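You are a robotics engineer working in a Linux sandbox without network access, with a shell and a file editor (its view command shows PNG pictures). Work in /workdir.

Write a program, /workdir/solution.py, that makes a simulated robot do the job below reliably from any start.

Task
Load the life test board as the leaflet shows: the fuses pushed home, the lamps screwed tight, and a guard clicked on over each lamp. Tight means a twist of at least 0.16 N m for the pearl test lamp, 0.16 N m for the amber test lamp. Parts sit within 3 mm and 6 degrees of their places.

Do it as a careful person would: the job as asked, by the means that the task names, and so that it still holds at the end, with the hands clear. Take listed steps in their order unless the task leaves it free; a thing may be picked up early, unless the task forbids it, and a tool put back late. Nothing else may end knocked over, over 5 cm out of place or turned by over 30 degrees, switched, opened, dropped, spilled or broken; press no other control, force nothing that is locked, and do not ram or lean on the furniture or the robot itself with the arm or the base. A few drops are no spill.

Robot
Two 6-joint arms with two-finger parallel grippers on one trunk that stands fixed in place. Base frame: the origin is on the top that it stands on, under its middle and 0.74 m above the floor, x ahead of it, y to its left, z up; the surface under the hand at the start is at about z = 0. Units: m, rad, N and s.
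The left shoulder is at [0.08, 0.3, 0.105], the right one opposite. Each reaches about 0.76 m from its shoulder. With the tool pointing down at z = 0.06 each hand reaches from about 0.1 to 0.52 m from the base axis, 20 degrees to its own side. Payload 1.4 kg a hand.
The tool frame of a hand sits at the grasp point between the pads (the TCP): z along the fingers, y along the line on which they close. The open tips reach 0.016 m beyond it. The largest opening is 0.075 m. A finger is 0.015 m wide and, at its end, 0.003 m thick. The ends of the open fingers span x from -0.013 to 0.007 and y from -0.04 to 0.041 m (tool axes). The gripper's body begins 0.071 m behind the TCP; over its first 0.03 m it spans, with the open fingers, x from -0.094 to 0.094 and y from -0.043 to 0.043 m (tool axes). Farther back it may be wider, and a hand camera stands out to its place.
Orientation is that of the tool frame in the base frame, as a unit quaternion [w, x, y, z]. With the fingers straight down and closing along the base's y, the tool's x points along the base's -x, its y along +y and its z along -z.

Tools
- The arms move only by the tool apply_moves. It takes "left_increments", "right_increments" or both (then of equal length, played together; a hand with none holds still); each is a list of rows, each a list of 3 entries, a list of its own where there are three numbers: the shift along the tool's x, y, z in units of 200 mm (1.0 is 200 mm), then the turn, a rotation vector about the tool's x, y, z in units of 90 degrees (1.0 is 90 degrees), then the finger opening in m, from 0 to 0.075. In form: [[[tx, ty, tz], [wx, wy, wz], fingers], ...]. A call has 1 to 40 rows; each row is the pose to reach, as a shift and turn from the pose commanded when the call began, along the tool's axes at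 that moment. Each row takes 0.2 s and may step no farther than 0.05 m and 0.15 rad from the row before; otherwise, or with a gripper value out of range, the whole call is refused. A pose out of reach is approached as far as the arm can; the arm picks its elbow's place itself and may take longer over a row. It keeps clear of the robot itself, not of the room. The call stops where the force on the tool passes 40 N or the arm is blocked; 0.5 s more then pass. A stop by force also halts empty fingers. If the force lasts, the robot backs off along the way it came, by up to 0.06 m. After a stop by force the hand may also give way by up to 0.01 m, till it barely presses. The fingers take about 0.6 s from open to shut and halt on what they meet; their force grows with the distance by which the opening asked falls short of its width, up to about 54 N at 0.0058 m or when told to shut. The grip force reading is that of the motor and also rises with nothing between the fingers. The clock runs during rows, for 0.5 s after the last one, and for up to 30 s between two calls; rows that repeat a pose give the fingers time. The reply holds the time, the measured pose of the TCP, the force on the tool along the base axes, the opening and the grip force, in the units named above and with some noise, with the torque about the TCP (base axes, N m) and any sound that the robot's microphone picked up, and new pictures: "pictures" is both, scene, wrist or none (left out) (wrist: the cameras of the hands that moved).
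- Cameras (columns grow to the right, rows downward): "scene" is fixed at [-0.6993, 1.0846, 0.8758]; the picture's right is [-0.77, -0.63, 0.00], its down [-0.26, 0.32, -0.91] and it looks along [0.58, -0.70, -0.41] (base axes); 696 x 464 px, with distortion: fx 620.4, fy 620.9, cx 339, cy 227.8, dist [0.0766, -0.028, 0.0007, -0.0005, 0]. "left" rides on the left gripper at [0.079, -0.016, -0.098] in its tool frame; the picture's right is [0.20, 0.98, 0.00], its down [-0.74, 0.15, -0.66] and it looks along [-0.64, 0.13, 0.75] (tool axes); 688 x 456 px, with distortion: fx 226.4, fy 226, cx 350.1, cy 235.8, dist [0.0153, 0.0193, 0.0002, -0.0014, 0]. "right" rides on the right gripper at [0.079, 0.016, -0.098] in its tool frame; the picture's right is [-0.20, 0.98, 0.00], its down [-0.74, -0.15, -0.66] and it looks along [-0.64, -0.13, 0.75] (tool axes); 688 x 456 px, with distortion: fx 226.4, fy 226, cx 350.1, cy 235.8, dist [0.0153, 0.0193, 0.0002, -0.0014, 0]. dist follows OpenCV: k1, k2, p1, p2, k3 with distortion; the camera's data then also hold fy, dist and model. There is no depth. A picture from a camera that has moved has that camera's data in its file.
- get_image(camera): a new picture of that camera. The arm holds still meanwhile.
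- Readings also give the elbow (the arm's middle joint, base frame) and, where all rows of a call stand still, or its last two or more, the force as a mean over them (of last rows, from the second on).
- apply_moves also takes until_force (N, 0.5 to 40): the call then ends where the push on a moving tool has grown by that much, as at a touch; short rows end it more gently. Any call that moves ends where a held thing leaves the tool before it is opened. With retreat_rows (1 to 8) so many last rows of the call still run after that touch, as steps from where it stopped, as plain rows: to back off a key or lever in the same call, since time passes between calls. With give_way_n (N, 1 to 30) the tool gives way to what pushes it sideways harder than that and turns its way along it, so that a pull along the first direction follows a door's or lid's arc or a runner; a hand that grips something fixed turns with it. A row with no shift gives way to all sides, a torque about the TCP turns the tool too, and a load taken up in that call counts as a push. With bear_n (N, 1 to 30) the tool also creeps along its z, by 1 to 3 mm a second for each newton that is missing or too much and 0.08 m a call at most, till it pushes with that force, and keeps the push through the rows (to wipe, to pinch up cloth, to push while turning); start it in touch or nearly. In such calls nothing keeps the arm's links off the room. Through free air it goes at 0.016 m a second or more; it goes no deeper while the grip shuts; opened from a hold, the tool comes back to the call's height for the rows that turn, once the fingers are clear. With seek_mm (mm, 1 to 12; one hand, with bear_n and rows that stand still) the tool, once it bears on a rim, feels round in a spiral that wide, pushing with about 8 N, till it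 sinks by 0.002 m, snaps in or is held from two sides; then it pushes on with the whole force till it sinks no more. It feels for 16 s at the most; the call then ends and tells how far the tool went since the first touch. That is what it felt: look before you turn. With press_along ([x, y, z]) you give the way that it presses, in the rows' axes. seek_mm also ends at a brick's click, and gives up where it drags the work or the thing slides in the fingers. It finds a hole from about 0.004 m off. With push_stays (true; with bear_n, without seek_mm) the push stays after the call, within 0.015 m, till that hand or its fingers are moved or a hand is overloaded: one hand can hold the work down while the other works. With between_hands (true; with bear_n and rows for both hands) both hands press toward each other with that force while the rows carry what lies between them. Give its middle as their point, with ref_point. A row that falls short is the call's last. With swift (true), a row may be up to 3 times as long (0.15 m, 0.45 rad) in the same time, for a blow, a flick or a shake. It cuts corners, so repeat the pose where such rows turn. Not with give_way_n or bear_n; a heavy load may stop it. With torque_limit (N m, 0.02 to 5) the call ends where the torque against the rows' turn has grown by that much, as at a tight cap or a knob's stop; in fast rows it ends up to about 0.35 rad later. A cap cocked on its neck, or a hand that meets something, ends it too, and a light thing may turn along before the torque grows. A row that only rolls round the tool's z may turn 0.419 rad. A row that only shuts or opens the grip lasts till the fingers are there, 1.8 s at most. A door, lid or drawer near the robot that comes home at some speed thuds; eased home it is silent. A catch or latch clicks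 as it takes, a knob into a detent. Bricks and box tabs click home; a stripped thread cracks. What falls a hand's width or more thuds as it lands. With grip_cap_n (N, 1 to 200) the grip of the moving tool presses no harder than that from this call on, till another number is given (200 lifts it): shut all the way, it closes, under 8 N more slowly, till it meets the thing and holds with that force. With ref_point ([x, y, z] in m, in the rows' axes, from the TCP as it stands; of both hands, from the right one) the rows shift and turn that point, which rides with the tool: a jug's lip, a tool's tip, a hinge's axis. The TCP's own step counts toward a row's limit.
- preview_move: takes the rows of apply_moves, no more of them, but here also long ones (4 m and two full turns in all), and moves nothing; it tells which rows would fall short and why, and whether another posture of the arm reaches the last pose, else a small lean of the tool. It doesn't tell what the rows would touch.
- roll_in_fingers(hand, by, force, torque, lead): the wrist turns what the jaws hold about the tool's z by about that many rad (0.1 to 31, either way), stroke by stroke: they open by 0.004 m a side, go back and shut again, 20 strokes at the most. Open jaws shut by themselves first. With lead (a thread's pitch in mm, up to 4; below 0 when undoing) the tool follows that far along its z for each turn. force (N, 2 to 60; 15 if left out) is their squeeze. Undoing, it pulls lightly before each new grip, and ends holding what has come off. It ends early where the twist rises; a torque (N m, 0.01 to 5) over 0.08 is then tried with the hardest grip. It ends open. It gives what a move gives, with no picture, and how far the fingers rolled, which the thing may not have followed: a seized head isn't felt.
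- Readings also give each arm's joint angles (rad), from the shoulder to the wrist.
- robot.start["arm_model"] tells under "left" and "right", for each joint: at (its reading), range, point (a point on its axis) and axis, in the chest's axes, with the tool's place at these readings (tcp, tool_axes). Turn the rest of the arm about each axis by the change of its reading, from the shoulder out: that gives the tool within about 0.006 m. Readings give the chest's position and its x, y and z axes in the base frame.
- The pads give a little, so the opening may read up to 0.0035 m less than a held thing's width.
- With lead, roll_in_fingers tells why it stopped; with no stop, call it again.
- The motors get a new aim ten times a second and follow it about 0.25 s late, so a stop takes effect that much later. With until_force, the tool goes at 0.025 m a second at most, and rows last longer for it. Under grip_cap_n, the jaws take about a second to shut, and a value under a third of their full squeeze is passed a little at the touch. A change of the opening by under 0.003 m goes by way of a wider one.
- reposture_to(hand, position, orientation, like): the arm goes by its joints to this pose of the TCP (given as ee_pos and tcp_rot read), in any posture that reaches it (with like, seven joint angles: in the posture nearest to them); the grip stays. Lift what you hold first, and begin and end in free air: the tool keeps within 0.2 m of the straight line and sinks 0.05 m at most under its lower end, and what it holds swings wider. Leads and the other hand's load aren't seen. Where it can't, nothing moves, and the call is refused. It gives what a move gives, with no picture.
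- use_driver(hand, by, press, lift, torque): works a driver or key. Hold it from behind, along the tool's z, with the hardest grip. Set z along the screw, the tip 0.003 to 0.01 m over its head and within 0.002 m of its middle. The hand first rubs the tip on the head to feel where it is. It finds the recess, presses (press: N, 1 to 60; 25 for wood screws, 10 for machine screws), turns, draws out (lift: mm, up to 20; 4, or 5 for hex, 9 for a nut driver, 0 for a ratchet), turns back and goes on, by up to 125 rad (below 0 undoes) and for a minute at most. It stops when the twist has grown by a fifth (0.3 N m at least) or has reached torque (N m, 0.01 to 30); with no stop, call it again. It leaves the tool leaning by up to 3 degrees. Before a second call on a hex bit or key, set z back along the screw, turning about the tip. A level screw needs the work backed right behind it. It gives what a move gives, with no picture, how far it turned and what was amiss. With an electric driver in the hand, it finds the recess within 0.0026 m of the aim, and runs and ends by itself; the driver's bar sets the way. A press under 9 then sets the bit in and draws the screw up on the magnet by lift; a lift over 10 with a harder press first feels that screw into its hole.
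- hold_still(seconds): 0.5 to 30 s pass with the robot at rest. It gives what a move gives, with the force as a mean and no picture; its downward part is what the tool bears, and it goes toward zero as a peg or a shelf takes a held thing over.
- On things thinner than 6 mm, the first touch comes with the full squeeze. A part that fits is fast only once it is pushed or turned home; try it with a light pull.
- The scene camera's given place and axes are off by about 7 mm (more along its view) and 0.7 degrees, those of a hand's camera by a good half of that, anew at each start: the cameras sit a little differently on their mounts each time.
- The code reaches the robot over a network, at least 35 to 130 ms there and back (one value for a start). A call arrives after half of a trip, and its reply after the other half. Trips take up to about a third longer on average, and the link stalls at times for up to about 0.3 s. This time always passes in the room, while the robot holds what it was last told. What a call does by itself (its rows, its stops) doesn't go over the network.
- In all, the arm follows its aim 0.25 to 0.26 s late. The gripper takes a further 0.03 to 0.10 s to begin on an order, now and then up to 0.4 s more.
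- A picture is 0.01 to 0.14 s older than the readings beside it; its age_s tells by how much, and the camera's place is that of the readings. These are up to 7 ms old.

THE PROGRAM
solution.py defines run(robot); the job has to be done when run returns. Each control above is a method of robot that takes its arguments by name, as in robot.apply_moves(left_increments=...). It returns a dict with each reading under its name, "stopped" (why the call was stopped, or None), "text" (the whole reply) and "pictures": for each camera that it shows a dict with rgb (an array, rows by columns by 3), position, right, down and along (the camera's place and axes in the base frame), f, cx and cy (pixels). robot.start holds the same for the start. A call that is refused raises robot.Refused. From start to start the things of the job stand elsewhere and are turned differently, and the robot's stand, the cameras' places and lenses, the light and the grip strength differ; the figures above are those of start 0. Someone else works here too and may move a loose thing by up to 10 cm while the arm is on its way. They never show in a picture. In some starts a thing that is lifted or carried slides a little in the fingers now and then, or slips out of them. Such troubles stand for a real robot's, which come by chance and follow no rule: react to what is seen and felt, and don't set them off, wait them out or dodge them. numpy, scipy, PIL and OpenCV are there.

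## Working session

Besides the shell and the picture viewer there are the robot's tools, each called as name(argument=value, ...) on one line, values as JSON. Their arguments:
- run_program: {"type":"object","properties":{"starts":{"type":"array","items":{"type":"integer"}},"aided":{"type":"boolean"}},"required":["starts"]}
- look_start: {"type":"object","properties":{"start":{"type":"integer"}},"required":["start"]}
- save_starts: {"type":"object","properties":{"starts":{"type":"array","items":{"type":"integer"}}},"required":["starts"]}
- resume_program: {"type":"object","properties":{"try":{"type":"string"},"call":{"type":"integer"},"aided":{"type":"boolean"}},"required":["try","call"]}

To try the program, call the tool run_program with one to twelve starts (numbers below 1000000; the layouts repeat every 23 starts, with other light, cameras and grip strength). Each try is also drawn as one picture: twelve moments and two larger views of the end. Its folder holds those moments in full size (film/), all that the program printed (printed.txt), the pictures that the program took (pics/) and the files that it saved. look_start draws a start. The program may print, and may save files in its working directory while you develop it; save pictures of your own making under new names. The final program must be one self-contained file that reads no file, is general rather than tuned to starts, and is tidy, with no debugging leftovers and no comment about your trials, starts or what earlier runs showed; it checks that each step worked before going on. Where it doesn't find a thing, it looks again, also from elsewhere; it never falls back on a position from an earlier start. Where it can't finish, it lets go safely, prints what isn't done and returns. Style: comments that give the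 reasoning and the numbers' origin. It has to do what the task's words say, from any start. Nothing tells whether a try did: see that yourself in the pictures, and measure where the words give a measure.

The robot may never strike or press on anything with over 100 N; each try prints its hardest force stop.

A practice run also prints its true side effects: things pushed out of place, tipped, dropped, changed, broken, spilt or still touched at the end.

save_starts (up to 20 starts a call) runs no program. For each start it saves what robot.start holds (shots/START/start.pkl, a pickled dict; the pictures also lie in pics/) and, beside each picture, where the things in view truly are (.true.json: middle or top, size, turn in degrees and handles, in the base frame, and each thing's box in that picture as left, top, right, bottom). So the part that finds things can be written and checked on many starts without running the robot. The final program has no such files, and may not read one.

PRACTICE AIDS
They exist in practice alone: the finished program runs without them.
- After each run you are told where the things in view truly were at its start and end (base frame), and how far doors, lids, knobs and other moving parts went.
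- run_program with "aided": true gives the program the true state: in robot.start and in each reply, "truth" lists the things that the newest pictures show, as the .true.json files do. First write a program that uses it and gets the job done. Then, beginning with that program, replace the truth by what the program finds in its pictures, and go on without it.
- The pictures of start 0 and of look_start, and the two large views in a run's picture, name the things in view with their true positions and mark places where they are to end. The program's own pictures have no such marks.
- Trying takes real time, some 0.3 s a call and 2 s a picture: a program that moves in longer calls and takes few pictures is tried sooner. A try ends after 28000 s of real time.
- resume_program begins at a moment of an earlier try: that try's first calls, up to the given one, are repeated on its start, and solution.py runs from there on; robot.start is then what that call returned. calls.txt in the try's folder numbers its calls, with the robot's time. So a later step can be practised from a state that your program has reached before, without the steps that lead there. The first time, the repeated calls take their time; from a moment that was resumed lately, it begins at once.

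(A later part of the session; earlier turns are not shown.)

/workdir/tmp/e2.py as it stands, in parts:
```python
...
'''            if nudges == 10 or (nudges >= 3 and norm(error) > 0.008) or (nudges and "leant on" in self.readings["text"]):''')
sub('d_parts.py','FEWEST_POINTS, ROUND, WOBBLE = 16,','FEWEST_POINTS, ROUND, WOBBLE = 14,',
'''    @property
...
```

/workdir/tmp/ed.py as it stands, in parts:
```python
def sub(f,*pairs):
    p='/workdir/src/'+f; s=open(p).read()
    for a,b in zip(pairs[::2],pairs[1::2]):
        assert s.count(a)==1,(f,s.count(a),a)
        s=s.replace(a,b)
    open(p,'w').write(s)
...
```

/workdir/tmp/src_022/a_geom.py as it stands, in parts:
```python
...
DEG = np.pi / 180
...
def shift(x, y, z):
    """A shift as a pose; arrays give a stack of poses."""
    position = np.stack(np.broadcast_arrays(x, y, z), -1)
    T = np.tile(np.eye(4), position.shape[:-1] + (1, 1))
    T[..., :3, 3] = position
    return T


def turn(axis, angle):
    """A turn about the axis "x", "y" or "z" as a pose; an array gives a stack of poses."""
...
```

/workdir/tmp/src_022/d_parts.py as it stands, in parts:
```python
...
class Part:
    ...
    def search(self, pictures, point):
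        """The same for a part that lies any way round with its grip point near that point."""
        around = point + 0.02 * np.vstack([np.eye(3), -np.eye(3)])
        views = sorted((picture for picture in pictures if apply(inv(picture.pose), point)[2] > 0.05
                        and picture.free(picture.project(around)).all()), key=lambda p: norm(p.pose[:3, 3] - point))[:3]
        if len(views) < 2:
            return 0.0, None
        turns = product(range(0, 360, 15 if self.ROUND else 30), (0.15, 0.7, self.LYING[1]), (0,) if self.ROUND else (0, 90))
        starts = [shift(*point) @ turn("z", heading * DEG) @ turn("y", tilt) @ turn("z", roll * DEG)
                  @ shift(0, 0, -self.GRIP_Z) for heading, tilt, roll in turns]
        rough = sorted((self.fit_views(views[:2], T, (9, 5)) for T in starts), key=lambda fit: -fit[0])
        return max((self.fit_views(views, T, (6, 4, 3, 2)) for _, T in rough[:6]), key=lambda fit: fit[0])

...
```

View /workdir/tmp/m.png

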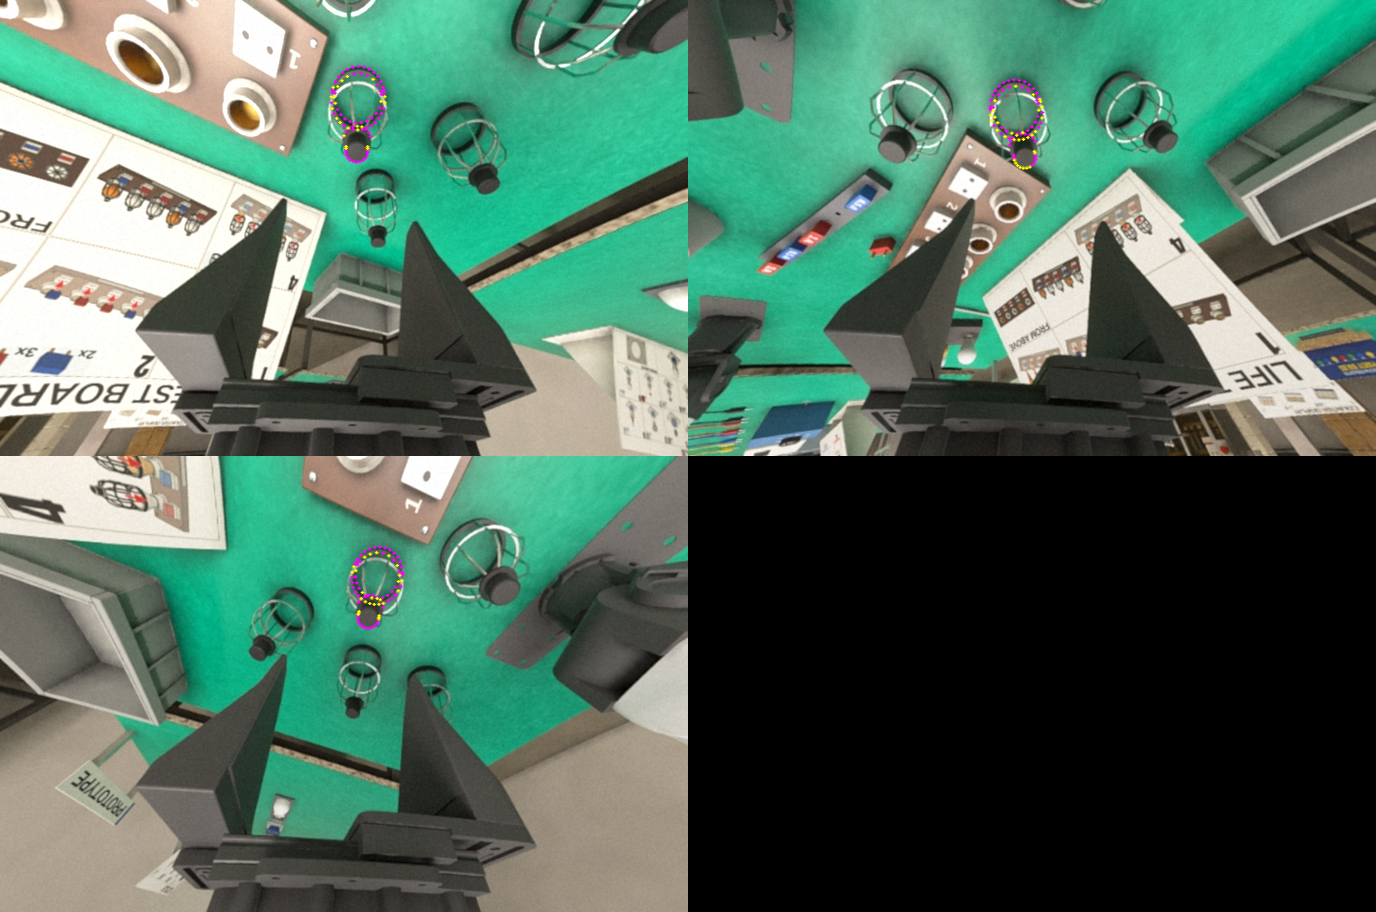

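```bash
cd /workdir/tmp && cat ed.py && python3 - <<'E'
from ed import *
sub('d_parts.py','''        turns = product(range(0, 360, 15 if self.ROUND else 30), (0.15, 0.7, self.LYING[1]), (0,) if self.ROUND else (0, 90))
        starts = [shift(*point) @ turn("z", heading * DEG) @ turn("y", tilt) @ turn("z", roll * DEG)
                  @ shift(0, 0, -self.GRIP_Z) for heading, tilt, roll in turns]
''','''        headings, rolls = (range(0, 360, 15), (0,)) if self.ROUND else (range(0, 360, 30), (0, 90))
        turns = [(0, 0, 0), *product(headings, (0.15, 0.7, self.LYING[1]), rolls)]     # upright, leaning, lying
        starts = [shift(*point) @ turn("z", heading * DEG) @ turn("y", tilt) @ turn("z", roll * DEG)
                  @ shift(0, 0, -self.GRIP_Z) for heading, tilt, roll in turns]
''')
E
cd /workdir; for s in 26 31 37; do echo == $s;  grep -E "EXAMINED|NEW|MISHAP|GONE|strays|PLAN" runs/023_start$s/trace.txt | cut -c1-220 | sed -n '16,80p' | sed 's/np.float64//g'; done
```

```text
def sub(f,*pairs):
    p='/workdir/src/'+f; s=open(p).read()
    for a,b in zip(pairs[::2],pairs[1::2]):
        assert s.count(a)==1,(f,s.count(a),a)
        s=s.replace(a,b)
    open(p,'w').write(s)
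def between(f,a,b,new):
    """replace from the start of a up to (not including) b"""
    p='/workdir/src/'+f; s=open(p).read(); assert s.count(a)==1,(f,s.count(a),a)
    i=s.index(a); j=s.index(b,i+1) if b else len(s); open(p,'w').write(s[:i]+new+s[j:])
== 26
[26 43s] PLAN 4 right red fuse [ 216.4 -208.1] yaw 0 tilt -10 to 3 [ 295.8 -270. ]  cost 13.6
[45 81s] MISHAP the red fuse slipped out of the fingers
[71 124s]    strays red [(0.95)]
[77 148s]    EXAMINED red fuse 0.94 (array([ 221.7, -273.7,    7.5]), 'TRUE [0.174, -0.288, 0.007] err [0.4 0.4 0.7] tilt 90/89.2 yaw 30/-149.7')
[77 148s] PLAN 2 right amber lamp [ 400. -504.] yaw -15 tilt 8 to 1 [ 344.4 -106.2]  cost 3.7
[100 188s] MISHAP the amber lamp slipped out of the fingers
[125 229s]    NEW amber lamp [ 331.4 -502.1] 0.19
[131 250s]    EXAMINED amber lamp 0.09 (array([ 326.2, -566.6,   69.1]), 'TRUE [0.29, -0.562, 0.049] err [-4.8 26.3 15.6] tilt 0/95.8 yaw 34/74.7')
[131 250s]    strays amber [(0.69), (0.42), (0.25), (0.25)]
[137 271s]    EXAMINED amber lamp 0.92 (array([ 500.3, -162.2,   10.4]), 'TRUE [0.479, -0.144, 0.02] err [ 0.3 -0.1  0.8] tilt 78/76.3 yaw 86/84.2')
[137 271s] PLAN 2 right amber lamp [ 500.3 -162.2] yaw -15 tilt 70 to 3 [ 355.6 -265.8]  cost 12.0
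[161 307s] PLAN 5 right guard [235.2  62.2] yaw 60 tilt 24 to 4 [ 361.2 -345.6]  cost 16.3
[162 307s] PLAN 5 right guard [122.6  95.1] yaw 90 tilt 24 to 4 [ 361.2 -345.6]  cost 16.4
[163 307s] PLAN 5 right guard [235.2  62.2] yaw 90 tilt 24 to 4 [ 361.2 -345.6]  cost 16.6
[164 307s] PLAN 5 right guard [235.2  62.2] yaw 30 tilt 24 to 4 [ 361.2 -345.6]  cost 16.7
[165 307s] PLAN 5 right guard [122.6  95.1] yaw 120 tilt 24 to 4 [ 361.2 -345.6]  cost 16.8
[166 307s] PLAN 5 right guard [235.2  62.2] yaw 15 tilt 24 to 4 [ 361.2 -345.6]  cost 17.0
[167 307s] PLAN 5 right guard [235.2  62.2] yaw 120 tilt 24 to 4 [ 361.2 -345.6]  cost 17.0
[186 340s] MISHAP the guard slipped out of the fingers
[208 377s]    NEW guard [401.1 146.4] 0.33
[215 405s]    EXAMINED guard 0.4 (array([422.7, 127.4,  -1. ]), 'TRUE [0.417, 0.108, 0.057] err [-10.3   9.5  -3.1] tilt 0/15.6 yaw 9/159.9')
[215 405s]    strays black [(0.75), (0.25), (0.24), (0.2), (0.07), (0.18), 0.0, (0.12), 0.0, (0.34), (0.17), (0.15), np.
[222 451s]    EXAMINED guard 0.34 (array([357.9, -97.9,  23.3]), 'TRUE [0.324, -0.12, 0.08] err [ 6.7  3.4 -0.4] tilt 0/8.5 yaw -35/-139.2')
[228 466s]    EXAMINED guard 0.07 (array([ 358.4, -101.4,    4.5]), 'TRUE [0.324, -0.12, 0.08] err [ 25.4   9.3 -19.8] tilt 0/12.5 yaw -35/11.8')
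[250 518s]    NEW guard [401.1 146.4] 0.33
[257 555s]    EXAMINED guard 0.41 (array([423.1, 127.7,  -3.3]), 'TRUE [0.417, 0.108, 0.057] err [-9.7  9.6 -5.4] tilt 0/15.4 yaw 9/145.8')
[257 555s]    strays black [(0.74), (0.19), (0.16), 0.0, 0.0, 0.0, (0.2), 0.0, (0.09), 0.0, (0.23), (0.16), (0.09), (0.15), np.flo
[264 601s]    EXAMINED guard 0.36 (array([351.4, -95.4,  23.5]), 'TRUE [0.324, -0.12, 0.08] err [3.5 4.7 0.1] tilt 0/7.0 yaw -35/-109.2')
== 31
[26 43s] PLAN 4 right red fuse [ 162.2 -217.6] yaw 0 tilt -10 to 3 [ 248.6 -290.7]  cost 13.6
[47 85s] MISHAP the red fuse slipped out of the fingers
[73 126s]    NEW red fuse [ 190.3 -287.8] 0.35
[79 148s]    EXAMINED red fuse 0.57 (array([ 197.4, -330.6,    5.8]), 'TRUE [0.213, -0.309, 0.015] err [-0.3  4.8 -2. ] tilt 90/66.5 yaw 114/-179.9')
[79 148s] PLAN 4 right red fuse [ 197.4 -330.6] yaw -90 tilt 44 to 0 [252.  -50.7]  cost 6.2
[82 154s] MISHAP the red fuse is not where it was
[106 197s]    NEW red fuse [ 190.1 -288.7] 0.31
[112 217s]    EXAMINED red fuse 0.44 (array([ 199. , -321.7,   -4.9]), 'TRUE [0.213, -0.309, 0.015] err [ 0.4  7.1 -4.9] tilt 90/33.4 yaw 114/-179.4')
[112 217s]    strays red [(0.66)]
[118 235s]    EXAMINED red fuse 0.89 (array([ 196.9, -337.7,   15.6]), 'TRUE [0.213, -0.309, 0.015] err [-0.4 -0.8  0.6] tilt 90/89.9 yaw 114/-107.8')
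[118 235s] PLAN 2 right amber lamp [ 225.2 -492. ] yaw -45 tilt 8 to 1 [ 310.9 -131.5]  cost 2.7
[137 268s] MISHAP the amber lamp slipped out of the fingers
[162 310s]    strays amber [(0.7), (0.38), (0.29)]
[168 334s]    EXAMINED amber lamp 0.83 (array([ 217.8, -239.2,   27.9]), 'TRUE [0.273, -0.237, 0.042] err [ 0.8  0.1 -1. ] tilt 78/72.7 yaw 173/-11.3')
[168 334s] PLAN 2 right amber lamp [ 217.8 -239.2] yaw 15 tilt 70 to 4 [ 307.4 -371.5]  cost 21.5
[199 380s] PLAN 5 right guard [129.5  61.2] yaw 75 tilt 24 to 4 [ 307.4 -371.5]  cost 15.0
[218 410s] MISHAP the guard slipped out of the fingers
[240 447s]    strays black [(0.15), (0.41), (0.14), (0.15), (0.18), (0.19), (0.17), (0.2), (0.15), 0.0, (0.12), 0.0, np.
[247 495s]    EXAMINED guard 0.62 (array([127.4,  90.7,  30.7]), 'TRUE [0.185, 0.069, 0.028] err [ 0.6  0.4 -1. ] tilt 94/93.7 yaw 137/-32.1')
[247 495s] PLAN 5 right guard [127.4  90.7] yaw 15 tilt 70 to None [  60. -560.]  cost 18.9
[260 522s] MISHAP the right hand does not get to its place
[261 524s] PLAN 5 right guard [127.6  93.2] yaw 15 tilt 70 to None [  60. -560.]  cost 23.1
[271 537s] MISHAP the right hand does not get to its place
[272 539s] PLAN 5 left guard [128.   93.3] yaw 15 tilt 90 to None [360.  232.3] lying cost 22.7
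[277 554s] MISHAP the guard is not where it was
[300 592s]    strays black [(0.25), (0.7), (0.13), (0.16), (0.12), (0.24), (0.12), (0.16), (0.19), (0.15), (0.
[307 641s]    EXAMINED guard 0.62 (array([127.6,  90.9,  31.8]), 'TRUE [0.185, 0.069, 0.028] err [ 0.7  0.6 -0.3] tilt 94/94.2 yaw 137/-32.2')
[307 641s] PLAN 5 right guard [127.6  90.9] yaw 15 tilt 70 to None [  60. -560.]  cost 23.1
[320 667s] MISHAP the right hand does not get to its place
[321 669s] PLAN 5 right guard [127.8  92.9] yaw 15 tilt 90 to None [ 107.7 -590. ] lying cost 24.0
[328 681s] MISHAP the guard does not show between the fingers
[329 683s] PLAN 5 left guard [127.6  91.7] yaw 15 tilt 90 to None [360.  232.3] lying cost 24.6
[334 702s] MISHAP the guard is not where it was
== 37
[26 44s] PLAN 4 left red fuse [171.   76.1] yaw -90 tilt 0 to 3 [270.   33.8]  cost 13.7
[47 91s] MISHAP the red fuse slipped out of the fingers
[72 130s]    NEW red fuse [195.1  68.1] 0.17
[79 159s]    EXAMINED red fuse 0.85 (array([227.2,  68.8,   6.8]), 'TRUE [0.207, 0.054, 0.007] err [0.3 0.5 0.9] tilt 90/86.2 yaw 14/-166.0')
[79 159s] PLAN 4 left red fuse [227.2  68.8] yaw 180 tilt -70 to None [ 27. 580.] lying cost 33.8
[82 168s] MISHAP the red fuse is not where it was
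[105 205s]    NEW red fuse [195.9  67. ] 0.27
[112 233s]    EXAMINED red fuse 0.9 (array([227.4,  68.9,   7.1]), 'TRUE [0.207, 0.054, 0.007] err [0.4 0.6 1. ] tilt 90/87.3 yaw 14/-165.9')
[112 233s] PLAN 4 left red fuse [227.4  68.9] yaw 180 tilt -90 to None [ 27. 580.] lying cost 36.3
[138 276s] PLAN 4 left red fuse [ 27.4 580. ] yaw 0 tilt 52 to 1 [255.  193.1]  cost 8.5
[164 319s] PLAN 2 left amber lamp [ 230.4 -194.3] yaw -75 tilt 32 to 1 [314.7 198.7]  cost 5.8
[185 351s] MISHAP the amber lamp slipped out of the fingers
[210 389s]    strays amber [(0.75), (0.38), (0.47)]
[217 426s]    EXAMINED amber lamp 0.89 (array([359.9, 174.2,  32.2]), 'TRUE [0.324, 0.143, 0.042] err [0.6 0.3 0.2] tilt 78/76.9 yaw 34/-168.6')
[217 426s] PLAN 5 left guard [118.6 492.7] yaw 60 tilt 36 to 4 [337.2 -40.2]  cost 12.4
[237 462s] MISHAP the guard slipped out of the fingers
[258 496s]    strays black [(0.15), (0.2), (0.16), 0.0, (0.1), (0.16), 0.0, (0.71), (0.15), (0.15), (0.17), (0.14), np.f
[265 542s]    EXAMINED guard 0.69 (array([128.5, 463.6,  28.7]), 'TRUE [0.141, 0.409, 0.029] err [-1.2  0.4  0.1] tilt 90/89.6 yaw 65/-114.6')
```

```bash
cd /workdir && cat src/a_geom.py src/c_board.py src/e_arm.py
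```

```text
import re
from collections import namedtuple
from itertools import product

import cv2
import numpy as np
from scipy.ndimage import gaussian_filter1d
from scipy.optimize import linear_sum_assignment
from scipy.sparse.csgraph import dijkstra
from scipy.spatial.transform import Rotation

# ---------------------------------------------------------------- geometry
# A pose is a 4 x 4 matrix. Lengths are in m and angles in rad.

DEG = np.pi / 180
UP = np.array([0.0, 0.0, 1.0])
HANDS = ("left", "right")


def rot(vector):
    return cv2.Rodrigues(np.asarray(vector, float))[0]


def rotvec(matrix):
    return Rotation.from_matrix(matrix[:3, :3]).as_rotvec()


def pose(rotation=None, position=None):
    T = np.eye(4)
    if rotation is not None:
        T[:3, :3] = rotation[:3, :3]
    if position is not None:
        T[:3, 3] = position
    return T


def shift(x, y, z):
    """A shift as a pose; arrays give a stack of poses."""
    position = np.stack(np.broadcast_arrays(x, y, z), -1)
    T = np.tile(np.eye(4), position.shape[:-1] + (1, 1))
    T[..., :3, 3] = position
    return T


def turn(axis, angle):
    """A turn about the axis "x", "y" or "z" as a pose; an array gives a stack of poses."""
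    i, j = {"x": (1, 2), "y": (2, 0), "z": (0, 1)}[axis]
    T = np.tile(np.eye(4), np.shape(angle) + (1, 1))
    T[..., i, i] = T[..., j, j] = np.cos(angle)
    T[..., j, i] = np.sin(angle)
    T[..., i, j] = -T[..., j, i]
    return T


def about(point, T):
    """The motion T with its turn taken about a point."""
    return shift(*point) @ T @ shift(*-np.asarray(point))


def twist(x):
    """Pose from three shifts and a rotation vector."""
    return pose(rot(x[3:6]), x[:3])


def inv(T):
    return pose(T[:3, :3].T, -T[:3, :3].T @ T[:3, 3])


def apply(T, points):
    """Points moved by a pose, or by each of a stack of poses."""
    points = np.asarray(points, float)
    position = T[..., None, :3, 3] if points.ndim > 1 else T[..., :3, 3]
    return points @ np.swapaxes(T[..., :3, :3], -1, -2) + position


def norm(v):
    return np.linalg.norm(v, axis=-1)


def unit(v):
    return v / (np.linalg.norm(v, axis=-1, keepdims=True) + 1e-12)


def wrap(angle):
    return (angle + np.pi) % (2 * np.pi) - np.pi


def yaw_of(T):
    """Turn about the vertical, read from the y axis: it is level in parts and tool alike."""
    return np.arctan2(-T[0, 1], T[1, 1])


def tilt_of(T):
    return np.arccos(np.clip(T[2, 2], -1, 1))


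def nearest_rotation(matrix):
    u, _, vt = np.linalg.svd(matrix)
    return u @ vt


def difference(A, B):
    """Shift and rotation vector that lead from pose B to pose A, in their common frame."""
    return np.r_[A[:3, 3] - B[:3, 3], rotvec(A[:3, :3] @ B[:3, :3].T)]


def moved(T, d):
    """The inverse of difference."""
    return pose(rot(d[3:]) @ T[:3, :3], T[:3, 3] + d[:3])


def solid(T, z_low, z_high, half_x=0.0, half_y=0.0, radius=0.0):
    """For keeping clear, a body is a few solids: boxes (pose, half sizes) rounded off by a radius."""
    return T @ shift(0, 0, (z_low + z_high) / 2), np.array([half_x, half_y, (z_high - z_low) / 2]), radius


def spread_of(shift_spread, turn_spread):
    """The covariance of a pose from its standard deviations."""
    return np.diag(np.repeat([shift_spread, turn_spread], 3) ** 2)


def jacobian(function, x, step=1e-6):
    y = function(x)
    return y, np.stack([(function(x + step * e) - y) / step for e in np.eye(len(x))], -1)


# ---------------------------------------------------------------- the board
# Its frame lies on the bench under its middle, x from the fuse bases to the lamp holders and
# y towards station 1. The sizes are measured in hand camera pictures taken from many sides.

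BOARD_HALF = (0.065, 0.210)
BOARD_TOP = 0.022
STATION_Y = (0.16, 0.08, 0.0, -0.08, -0.16)
STATIONS = range(len(STATION_Y))
BASE_X, BASE_HALF, BASE_TOP = -0.036, 0.018, BOARD_TOP + 0.014     # fuse bases
PIN_Y, HOLE_RADIUS = 0.0095, 0.0026
HOLDER_X, HOLDER_RADIUS, HOLDER_TOP = 0.024, 0.0192, BOARD_TOP + 0.0273   # lamp holders
BORE_RADIUS, BORE_TOP = 0.0142, BOARD_TOP + 0.024
FLANGE_RADIUS, FLANGE_TOP = 0.0257, BOARD_TOP + 0.005


def board_edges(eye, fused=(), lamped=(), guarded=()):
    """The board's edges, without those that the parts at the named stations cover."""
    edges = []
    w, l = BOARD_HALF
    for s in (1, -1):
        for a, b, out, count in (([s * w, -l], [s * w, l], [s, 0, 0], 40),
                                 ([-w, s * l], [w, s * l], [0, s, 0], 14)):
            # The brown top meets either the green mat or the board's own shaded side.
            facing = np.dot(eye[:2] - a, out[:2])
            if facing < 0 or facing > 0.04:
                colour = REDDISH if facing < 0 else np.array([0.9, -0.3, 0.0])
                edges.append(line_edge(a + [BOARD_TOP], b + [BOARD_TOP], out, colour, count, 0.03))
    for station, y in enumerate(STATION_Y):
        top = np.array([BASE_X, y, BASE_TOP])
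        for out in np.array([[1, 0, 0], [-1, 0, 0], [0, 1, 0], [0, -1, 0]]):
            middle, side = top + BASE_HALF * out, BASE_HALF * np.array([-out[1], out[0], 0])
            edges.append(line_edge(middle - side, middle + side, out, BRIGHT, 6))
        if station not in fused:
            edges += [arc_edge(top + [0, s * PIN_Y, 0], HOLE_RADIUS, DARK, 8) for s in (1, -1)]
        away = np.arctan2(y - eye[1], HOLDER_X - eye[0])
        if station not in guarded:
            edges.append(arc_edge([HOLDER_X, y, HOLDER_TOP], HOLDER_RADIUS, BRIGHT, 24))
            edges.append(arc_edge([HOLDER_X, y, FLANGE_TOP], FLANGE_RADIUS, BRIGHT, 12, away + np.pi, 1.7))
        if station not in lamped:
            edges.append(arc_edge([HOLDER_X, y, BORE_TOP], BORE_RADIUS, [0, 0, -1], 12, away, 1.5))
    return np.vstack(edges)


def board_guesses(picture, cell=0.004):
    """Likely board poses: a brown slab on green with two rows of pale spots."""
    places, rgb, seen = top_view(picture, BOARD_TOP + 0.006, cell)
    red, green, blue = np.moveaxis(rgb, -1, 0)
    mat = seen & is_colour(rgb, "green")
    brown = seen & (red > 1.10 * green + 3) & (red < 2.1 * green) & (blue > 0.55 * green)
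    pale = seen & ~mat & ~brown & (green > 120)
    u, v = np.meshgrid(*[np.arange(-n, n + 1) * cell for n in (40, 64)], indexing="ij")
    guesses = []
    for yaw in np.arange(-24, 25, 4) * DEG:
        x, y = u * np.cos(yaw) + v * np.sin(yaw), v * np.cos(yaw) - u * np.sin(yaw)
        beyond = np.maximum(np.abs(x) - BOARD_HALF[0], np.abs(y) - BOARD_HALF[1])
        aside = np.abs(y[..., None] - STATION_Y).min(-1)
        base = (aside < BASE_HALF) & (np.abs(x - BASE_X) < BASE_HALF)
        holder = np.hypot(aside, x - HOLDER_X) < FLANGE_RADIUS
        slab, border = (beyond < 0) * 1.0, ((beyond > 0) & (beyond < 0.02)) * 1.0
        bare = slab * ~(base | holder)
        kernels = ((brown, bare - 1.5 * base - holder - border), (mat, 0.5 * border - slab),
                   (pale, base + 0.5 * holder - 0.5 * bare))
        score = sum(cv2.filter2D(kind.astype(np.float32), -1, kernel, borderType=cv2.BORDER_CONSTANT)
                    for kind, kernel in kernels)
        guesses += [(value, places[i, j], yaw) for value, i, j in peaks(score, 3, 10, 250)]
    kept = []
    for _, place, yaw in sorted(guesses, key=lambda g: -g[0]):
        if all(norm(place[:2] - T[:2, 3]) > 0.04 for T in kept):
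            kept.append(shift(place[0], place[1], 0) @ turn("z", yaw))
    return kept[:3]


def find_board(picture):
    """Best fit of the board in a picture whose pose is known only roughly, or None."""
    fits = []
    for guess in board_guesses(picture):
        centre = inv(picture.pose) @ guess
        # The hand may lean by some degrees from its reading, so several leans are tried.
        for lean in ((0, 0), (4, 0), (-4, 0), (0, 4), (0, -4)):
            fits.append(Fit(picture, board_edges, lambda x: centre @ twist(x), [0.02] * 3 + [0.1] * 3,
                            (12, 10, 8, 6, 4, 3, 2), start=np.r_[0, 0, 0, np.array(lean) * DEG, 0]))
            if fits[-1].share > 0.85:
                break
    return max(fits, key=lambda f: f.score, default=None)


def find_leaflet(places, paper, cell):
    """The leaflet's solids: 0.42 by 0.33 m, it leans back by 36 degrees from the paper's near edge."""
    u, v = np.meshgrid(*[np.arange(-n, n + 1) * cell for n in (18, 50)], indexing="ij")
    guesses = []
    for yaw in np.arange(-18, 19, 3) * DEG:
        x, y = u * np.cos(yaw) + v * np.sin(yaw), v * np.cos(yaw) - u * np.sin(yaw)
        kernel = (np.abs(x) < 0.04) * np.where((x > 0) & (np.abs(y) < 0.21 + x / 2), 1.0, -1.0)
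        score = cv2.filter2D(paper.astype(np.float32), -1, kernel / (kernel > 0).sum(), borderType=cv2.BORDER_CONSTANT)
        guesses += [(value, shift(*places[i, j]) @ turn("z", yaw)) for value, i, j in peaks(score, 1, 1, 0.4)]
    return [solid(T @ turn("y", 36 * DEG), 0, 0.33, 0, 0.21) for _, T in sorted(guesses, key=lambda g: -g[0])[:1]]


# ---------------------------------------------------------------- the arms

JOINTS = [0, 1, 3, 4, 5, 6]          # the third of the seven readings is no joint
WIDE_OPEN = 0.075

# The hand cameras as built, in the tool frame, and how far (in their own axes) they may sit off.
MOUNT = {"left": pose(rot([-0.6012, -0.4864, 1.3032]), [0.0785, -0.0162, -0.0983]),
         "right": pose(rot([-0.5165, -0.6306, 1.6895]), [0.0785, 0.0162, -0.0983])}
MOUNT_SPREAD = np.array([0.0025, 0.0025, 0.0045, 0.0045, 0.0045, 0.0045])

# Outlines of the right hand's fingers as its camera sees them, measured in pictures at several
# openings; the left hand is its mirror image. Each is: the finger's side, the way out along y,
# and corners in mm in the tool frame, y counted from the pad.
FINGER_OUTLINES = (
    (-1, -1, [[6.4, -2.8, 12.3], [6.5, -7.0, -12.1], [6.6, -15.3, -32.1], [6.4, -22.5, -49.0],
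              [1.8, -27.5, -65.0]]),
    (1, 1, [[6.1, 3.5, 13.6], [6.4, 7.9, -12.2], [6.5, 19.4, -39.8], [6.3, 25.6, -54.3],
            [6.2, 25.6, -60.2]]),
    (-1, 1, [[5.0, 0.0, 15.4], [-4.4, 0.3, 15.2], [-17.8, 0.2, 0.9], [-47.7, -1.7, -32.9]]),
    (1, -1, [[5.0, 0.7, 16.0], [-4.6, 0.5, 15.6], [-17.3, 0.5, 1.1], [-58.8, 3.3, -44.8]]))
FINGER_TIPS = {-1: [6.0, -1.0, 15.3], 1: [6.4, 1.3, 14.5]}
# A finger as a convex body (mm, y outward from the pad): a wedge that flares away from the camera.
FINGER_BODY = np.array([[6.5, 0, 16], [6.5, 3, 16], [-5, 0, 16], [-5, 3, 16], [-18, 0, 1], [6.5, 26, -54],
                        [6.5, 26, -71], [6.5, 0, -71], [-82, 0, -71], [-82, 15, -71]]) / 1000

# Friction lets each joint come to rest this far behind its aim, give or take 0.004 (rad, measured
# from moves in free air), and by a share of that after a short nudge.
SLACK = np.array([0.006, 0.0135, 0.0155, 0.012, 0.0095, 0.012])
NUDGE_SHARE = np.array([1, 1, 0.6, 0.85, 1, 0.85])
# The joints' stiffness in N m / rad, from how far they give when the tool presses.
STIFFNESS = np.array([80.0, 80.0, 80.0, 10.0, 10.0, 10.0])


def finger_edges(hand, opening):
    edges = []
    for side, out, corners in FINGER_OUTLINES:
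        # A pad's far edge shows only while the camera looks onto that pad.
        if out != side and (opening < 0.01 or opening / 2 - side * MOUNT["right"][1, 3] < 0.008):
            continue
        corners = np.array(corners) / 1000 + [0, side * opening / 2, 0]
        edges += [line_edge(a, b, [0, out, 0], DARK, 5, 0.15) for a, b in zip(corners, corners[1:])]
    for side, tip in FINGER_TIPS.items():
        place = np.array(tip) / 1000 + [0, side * opening / 2, 0]
        edges.append(np.tile(np.r_[place, 0, 1, 0, 0.7, 0, 0.7, DARK], (3, 1)))
    edges = np.vstack(edges)
    if hand == "left":
        edges[:, [1, 4, 7]] *= -1
    return edges


class Chain:
    """Kinematics of one arm, sized by the robot's own model of it. All of it takes stacks.

    The joint angles used here are: the azimuth of the arm's plane, three bends in that plane (the
    first from the vertical), the swing of the tool out of the plane, and its roll.
    """

    def __init__(self, start, hand):
        model = start["arm_model"][hand]
        chest = pose(nearest_rotation(np.array(start["chest axes"]).T), start["chest position"])
        points = apply(chest, np.array(model["point"])[JOINTS])
        axes = unit(np.array(model["axis"])[JOINTS]) @ chest[:3, :3].T
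        tool = chest @ pose(nearest_rotation(np.array(model["tool_axes"]).T), model["tcp"])
        wrist = points[5] + axes[5] * ((points[4] - points[5]) @ axes[5])   # where the last two axes meet
        self.foot = points[0] * [1, 1, 0]
        self.shoulder = np.array([norm((points[1] - points[0])[:2]), points[1, 2]])
        self.lengths = norm(np.diff([points[1], points[2], points[3], wrist], axis=0))
        self.wrist = apply(inv(tool), wrist)
        q = self.solve(tool)
        signs = np.sign((self.rates(q)[3:].T * axes).sum(1))
        travel = (np.array(model["range"]).T - model["at"])[:, JOINTS]
        self.low, self.high = np.sort(q + signs * travel, axis=0)
        self.low[2] = max(self.low[2], 0.4)    # a nearly straight elbow steers badly

    def corners(self, q):
        """Shoulder, elbow, the forearm's end and the wrist."""
        bends = np.cumsum(q[..., 1:4], -1)
        links = self.lengths[:, None] * np.stack([np.sin(bends), np.cos(bends)], -1)
        flat = self.shoulder + np.cumsum(np.insert(links, 0, 0, -2), -2)
        out, up = flat[..., 0], flat[..., 1]
        return self.foot + np.stack([out * np.cos(q[..., :1]), out * np.sin(q[..., :1]), up], -1)

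    def forward(self, q):
        T = turn("z", q[..., 0]) @ turn("y", q[..., 1:4].sum(-1)) @ turn("x", q[..., 4]) @ turn("z", q[..., 5])
        T[..., :3, 3] = self.corners(q)[..., 3, :] - T[..., :3, :3] @ self.wrist
        return T

    def solve(self, T):
        """Joint angles for a pose, whatever their ranges; beyond reach the elbow comes out straight."""
        x, y, z = np.moveaxis(apply(T, self.wrist) - self.foot, -1, 0)
        azimuth = np.arctan2(y, x)
        T = turn("z", -azimuth) @ T
        pitch = np.arctan2(T[..., 0, 2], T[..., 2, 2]) % (2 * np.pi)
        T = turn("y", -pitch) @ T
        upper, fore, last = self.lengths
        out = np.hypot(x, y) - last * np.sin(pitch) - self.shoulder[0]
        up = z - last * np.cos(pitch) - self.shoulder[1]
        elbow = np.arccos(np.clip((out ** 2 + up ** 2 - upper ** 2 - fore ** 2) / (2 * upper * fore), -1, 1))
        shoulder = np.arctan2(out, up) - np.arctan2(fore * np.sin(elbow), upper + fore * np.cos(elbow))
        return np.stack([azimuth, shoulder, elbow, pitch - shoulder - elbow,
                         np.arctan2(-T[..., 1, 2], T[..., 2, 2]), np.arctan2(-T[..., 0, 1], T[..., 0, 0])], -1)

    def rates(self, q, point=(0, 0, 0)):
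        """How a point of the tool shifts, and the tool turns, with each joint."""
        T, plane = self.forward(q), turn("z", q[0]) @ turn("y", q[1:4].sum())
        points = np.vstack([self.foot, self.corners(q)[[0, 1, 2, 3, 3]]])
< truncated lines 331-377 >
...= fade = np.exp(-0.05 - turned / 0.5)
        self.x = self.x * keep
        self.covariance = self.covariance * np.outer(keep, keep)
        self.covariance[self.LOCAL, self.LOCAL] += np.diag((1 - fade ** 2) * self.LOCAL_SPREAD ** 2)

    def learn(self, place, fit_with):
        """Update from a model whose pose in the camera's frame is place(state).

        fit_with(place, spread) fits that model and gives the fit, or None if it is no good.
        """
        expected = place(self.x)
        _, H = jacobian(lambda x: difference(place(x), expected), self.x)
        fit = fit_with(lambda d: moved(expected, d), 4 * H @ self.covariance @ H.T)
        if fit is None:
            return None
        # The errors of neighbouring edge points go together, so a fit counts as 40 points at most.
        information = fit.information * min(1, 40 / fit.count)
        prior, x = np.linalg.inv(self.covariance), self.x
        for _ in range(2):
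            d, H = jacobian(lambda v: difference(place(v), expected), x)
            covariance = np.linalg.inv(prior + H.T @ information @ H)
            x = x + covariance @ (H.T @ information @ (fit.x - d) - prior @ (x - self.x))
        self.x, self.covariance = x, (covariance + covariance.T) / 2
        return fit


class Mishap(Exception):
    """A step did not work out; the job tidies up and tries again."""


class Arm:
    """Moves one hand to true poses and takes its pictures."""

    def __init__(self, robot, hand, readings):
        self.robot, self.hand, self.readings = robot, hand, readings
        self.side = 1 if hand == "left" else -1
        self.chain = Chain(readings, hand)
        self.calibration = Calibration(self.chain, hand)
        self.q = self.read_joints()
        self.aim = self.q                # what the motors are told
        self.aim_doubt = None            # the covariance of its error, as shift and turn of the tool
        self.heading = np.zeros(6)
        self.fingers = WIDE_OPEN         # the opening asked for
        self.held = self.hold = None     # the part in the hand, and its pose in the tool frame
        self.taken = None                # that pose when it was gripped, or when it last slid
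        self.shunned = []                # postures that gave trouble, each with a cost
        self.clicks = 0                  # how often something was heard to snap in

    # -- readings

    def read_joints(self):
        """Joint angles from the tool's reading, which is finer than their own."""
        w, x, y, z = self.readings[self.hand + "_tcp_rot"]
        return self.chain.solve(pose(Rotation.from_quat([x, y, z, w]).as_matrix(), self.readings[self.hand + "_ee_pos"]))

    @property
    def opening(self):
        return self.readings[self.hand + "_grip_width"]

    @property
    def force(self):
        return np.array(self.readings[self.hand + "_ft_force"], float)

    @property
    def torque(self):
        return np.array(self.readings[self.hand + "_torque"], float)

    @property
    def twist(self):
        """The torque against a clockwise roll of the hand."""
        return -self.torque @ self.chain.forward(self.q)[:3, 2]

    @property
    def tool(self):
        return self.calibration.tool(self.q, self.heading)

    @property
    def foot(self):
        return apply(self.calibration.base(), self.chain.foot)

    def lag(self, q):
        """The joints' slack in a posture: the shoulder's friction grows with the reach."""
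        reach = norm((self.chain.corners(q)[3] - self.chain.foot)[:2])
        return SLACK * [1, 0.45 + 2.2 * reach, 1, 1, 1, 1]

    def call(self, control, **arguments):
        try:
            reply = getattr(self.robot, control)(**arguments)
        except self.robot.Refused as refusal:
            raise Mishap(f"{control} was refused: {refusal}") from refusal
        self.readings.update(reply)
        self.clicks += any(word in str(reply.get("heard")) for word in ("snap", "click"))
        q = self.read_joints()
        self.heading = np.clip(self.heading + (q - self.q) / 0.006, -1, 1)
        self.calibration.forget_local(np.abs(q - self.q).max())
        self.q = q
        return reply

    def picture(self):
        picture = Picture(self.call("get_image", camera=self.hand)["pictures"][self.hand])
        picture.q, picture.heading, picture.opening = self.q, self.heading, self.opening
        self.orient(picture)
        picture.n = keep(None, None)  #D
        return picture

    def orient(self, picture):
        """Give one of this arm's pictures its pose and gripper mask by the newest calibration."""
        mount = self.calibration.mount()
        picture.pose = self.calibration.tool(picture.q, picture.heading) @ mount
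        near, far = ((FINGER_BODY + [0, picture.opening / 2, 0]) * [1, side, 1] for side in (-self.side, self.side))
        body = [[x, y, z] for x in (-0.09, 0.008) for y in (-0.07, 0.07) for z in (-0.062, -0.11)]
        picture.hidden[:] = picture.hidden_between[:] = 0
        for points in (near, far, body):
            picture.cover(picture.hidden, apply(inv(mount), points))
        # The camera sits 16 mm to one side; only a finger as near the middle hides what is between them.
        if picture.opening < 0.036:
            picture.cover(picture.hidden_between, apply(inv(mount), near), 2)

    # -- reach

    def joints(self, tools):
        return self.calibration.joints(tools, self.heading)

    def joints_leaning(self, tools, anchor=(0, 0, 0), most=24 * DEG):
        """Joint angles for poses, each leant outward about a point of the tool as little as will do.

        High up or far out, the wrist cannot bend enough to hold the fingers straight down.
        """
        centres = shift(*np.moveaxis(apply(tools, anchor), -1, 0))
        x, y, _ = np.moveaxis(apply(tools, self.chain.wrist) - self.foot, -1, 0)
        pivots = centres @ turn("z", np.arctan2(y, x))
        leans = turn("y", -np.arange(0, most + 1e-6, 1.5 * DEG))
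        q = self.joints(pivots[..., None, :, :] @ leans @ (np.linalg.inv(pivots) @ tools)[..., None, :, :])
        least = np.minimum(self.chain.margin(q, slice(1, 4)), 0.03).argmax(-1)
        return np.take_along_axis(q, least[..., None, None], -2)[..., 0, :]

    # -- moves

    def relax(self):
        """Set the aim to where the arm is. Rows count from the aim, which no reading tells."""
        self.aim = np.clip(self.q, self.chain.low + 0.01, self.chain.high - 0.01)
        T = self.chain.forward(self.aim)
        x, y, z, w = Rotation.from_matrix(T[:3, :3]).as_quat().tolist()
        try:
            self.call("reposture_to", hand=self.hand, position=T[:3, 3].tolist(), orientation=[w, x, y, z],
                      like=self.readings[self.hand + "_joint angles"])
            self.aim_doubt = spread_of(0.001, 0.003)
        except Mishap as refusal:  #D
            note("   RELAX REFUSED", refusal)  #D
            self.aim_doubt = spread_of(0.006, 0.03)  #D
        except Mishap:
            self.aim_doubt = spread_of(0.006, 0.03)

    def learn_aim(self, run, share=1.0):
        """Joints that have just run freely (rad) lag by their slack, and so tell where the aim truly is.

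        The robot's aim strays from the sum of the rows by some millimetres, which is a lot for a
        nearly straight elbow. This is the update of a Kalman filter for that error.
        """
        used = np.abs(run) > 0.007
        to_joints = np.linalg.inv(self.chain.rates(self.aim))
        H = to_joints[used]
        S = H @ self.aim_doubt @ H.T + 0.004 ** 2 * np.eye(len(H))
        gain, limit = self.aim_doubt @ H.T @ np.linalg.inv(S), 3 * np.sqrt(np.diag(S))
        miss = (self.q + share * np.sign(run) * self.lag(self.q) - self.aim)[used]
        self.aim = self.aim + to_joints @ gain @ np.clip(miss, -limit, limit)
        self.aim_doubt = self.aim_doubt - gain @ H @ self.aim_doubt

    def rows(self, aims):
        aims = np.clip(aims, self.chain.low + 0.002, self.chain.high - 0.002)
        steps = inv(self.chain.forward(self.aim)) @ self.chain.forward(aims)
        rows = [[(T[:3, 3] / 0.2).tolist(), (rotvec(T) / (np.pi / 2)).tolist(), self.fingers] for T in steps]
        return aims[-1], {self.hand + "_increments": rows}

    def admits(self, postures):
        """Whether the robot, which keeps clear of itself by rules of its own, takes these postures.

        They are tried a little more folded, as they are when the joints are led past their friction.
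        """
        postures = np.array(postures) + [0, 0.02, 0.04, 0.02, 0, 0]
        way = np.linspace(self.aim, postures[0], 6)[1:-1]
        reply = self.call("preview_move", **self.rows(np.vstack([way, postures]))[1])
        short = re.search(r"fall short: row ([\d, ]+)\(.*would meet", reply["text"])
        return not short or max(map(int, short[1].split(","))) <= len(way)

    def send(self, aims, fingers=None, **options):
        """Play joint aims as rows; gives the last reply."""
        if fingers is not None:
            self.fingers = float(np.clip(fingers, 0, WIDE_OPEN))
        aim, rows = self.rows(aims[:40])
        reply = self.call("apply_moves", **rows, **options)
        self.aim_doubt = self.aim_doubt + spread_of(0.0002 + 0.001 * norm((aim - self.aim)[:3]), 0.0004)
        self.aim = aim
        if reply["stopped"] or "out of reach" in reply["text"]:
            self.relax()
        if reply["stopped"] and "torque grew" not in reply["stopped"]:
            raise Mishap(f"the {self.hand} arm was {reply['stopped']}")
        if reply["stopped"] or len(aims) <= 40:
            return reply
        return self.send(self.divide(self.aim, aims[40], 0.04) + list(aims[41:]), **options)

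    def divide(self, a, b, pace):
        """Steps from joint angles a to b of at most pace (m), and within a row's limit of 0.15 rad."""
        speed = np.array([self.chain.rates(q) @ (b - a) for q in np.linspace(a, b, 5)])
        count = max(1, int(np.ceil(max(norm(speed[:, :3]).max() / pace, norm(speed[:, 3:]).max() / 0.14))))
        return list(np.linspace(a, b, count + 1)[1:])

    def follow(self, path, pace=0.04, pause=0, free=True, **options):
        """Run through joint angles, leading each joint by its lag, with pause rows at each.

        free: the move ends touching nothing, so that it shows how far the joints lag.
        """
        aims, q, lead = [self.aim], self.q, np.clip(self.aim - self.q, -self.lag(self.q), self.lag(self.q))
        run = np.zeros(6)      # how far each joint has turned since it last reversed
        for goal in path:
            run = np.where((goal - q) * run < 0, 0, run) + goal - q
            lead = np.clip(lead + 10 * (goal - q), -self.lag(goal), self.lag(goal))
            aims += self.divide(aims[-1], goal + lead, pace) + [goal + lead] * pause
            q = goal
        reply = self.send(aims[1:] + aims[-1:] * 2, **options)
        if free and "out of reach" not in reply["text"]:
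            self.learn_aim(run)
        return reply

    def line_to(self, goal, step=0.01):
        """Joint angles along a straight line of the tool."""
        start = self.tool
        d = difference(goal, start)
        count = int(max(norm(d[:3]) / step, norm(d[3:]) / 0.12)) + 1
        path = self.joints(np.array([moved(start, d * (i + 1) / count) for i in range(count)]))
        if self.chain.margin(path).min() < -0.03:
            raise Mishap("a pose is out of reach")
        return path

    def move(self, goal, pace=0.01, **options):
        return self.follow(self.line_to(goal, pace), pace=1.5 * pace, **options)

    def settle(self, goal, point=(0, 0, 0), tolerance=0.0006, height=0.4):
        """Nudge the joints till a point of the tool is where it would be at the goal.

        A joint that has to reverse ends less surely than one that goes on, and one that stays
        put adds no error at all. So the set of joints with the least expected error is moved.
        The tolerance grows with each nudge, for any of them may overshoot.
        """
        weight = np.array([1, 1, height, 0.025, 0.025, 0.02])    # a degree counts as 0.4 mm
        sets = [np.array([i >> j & 1 for j in range(6)], bool) for i in range(1, 64)]
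        stuck = np.zeros(6)      # further lead for the joints that have not followed
        for nudges in range(11):
            error = weight * difference(goal @ shift(*point), self.tool @ shift(*point))
            note("      settle", -error[:3] / weight[:3] * 1e3, -error[3:] / weight[3:] / DEG, (self.aim - self.q) * 1e3)  #D
            if norm(error) < min(tolerance * 1.17 ** nudges, 0.003):
                return
            if nudges == 10 or (nudges >= 3 and norm(error) > 0.008) or (nudges and "leant on" in self.readings["text"]):
                self.relax()
                raise Mishap(f"the {self.hand} hand does not get to its place")
            J = weight[:, None] * self.chain.rates(self.q, point)
            lead, best = self.aim - self.q, None
            for used in sets:
                step = np.zeros(6)
                step[used] = np.linalg.lstsq(J[:, used], error, rcond=None)[0]
                step = used * (np.clip(self.q + step, self.chain.low + SLACK, self.chain.high - SLACK) - self.q)
                doubt = used * (np.where(step * self.heading > 0, 0.0015, 0.003) + 0.15 * np.abs(step))
                cost = ((error - J @ step) ** 2).sum() + ((J * doubt) ** 2).sum()
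                if best is None or cost < best[0]:
                    best = cost, used, step
            _, used, step = best
            # The joints that are to stay are eased off a little.
            q, stuck = self.q, stuck * (stuck * step > 0)
            ahead = NUDGE_SHARE * np.sign(step) * self.lag(q) + stuck
            aims = self.divide(self.aim, q + np.where(used, step + ahead, 0.6 * lead), 0.02)
            if "out of reach" not in self.send(aims + aims[-1:] * 3)["text"]:
                self.learn_aim(self.q - q, NUDGE_SHARE)
            stuck = (stuck + 0.003 * np.sign(step)) * ((self.q - q) * step < 0.4 * step ** 2)

    def press(self, force, point):
        """Press straight down through a point of the tool with about that force (N), then ease off."""
        give = self.chain.rates(self.q, point)[:3].T @ (-force * UP) / STIFFNESS
        there, back = self.divide(self.aim, self.aim + give, 0.006), self.divide(self.aim + give, self.aim, 0.015)
        return self.send(there + there[-1:] * 3 + back)

    def ease(self):
        """Take the lead off the joints, so that they don't drag on what the fingers meet."""
        self.send(self.divide(self.aim, self.q, 0.02))

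    def grip(self, opening, **options):
        """Move the fingers, and wait till they are there or stand still."""
        self.ease()
        for _ in range(4):
            before = self.opening
            self.send([self.aim], opening, **options)
            if min(abs(self.opening - opening) / 4, abs(self.opening - before)) < 0.0005:
                break
```

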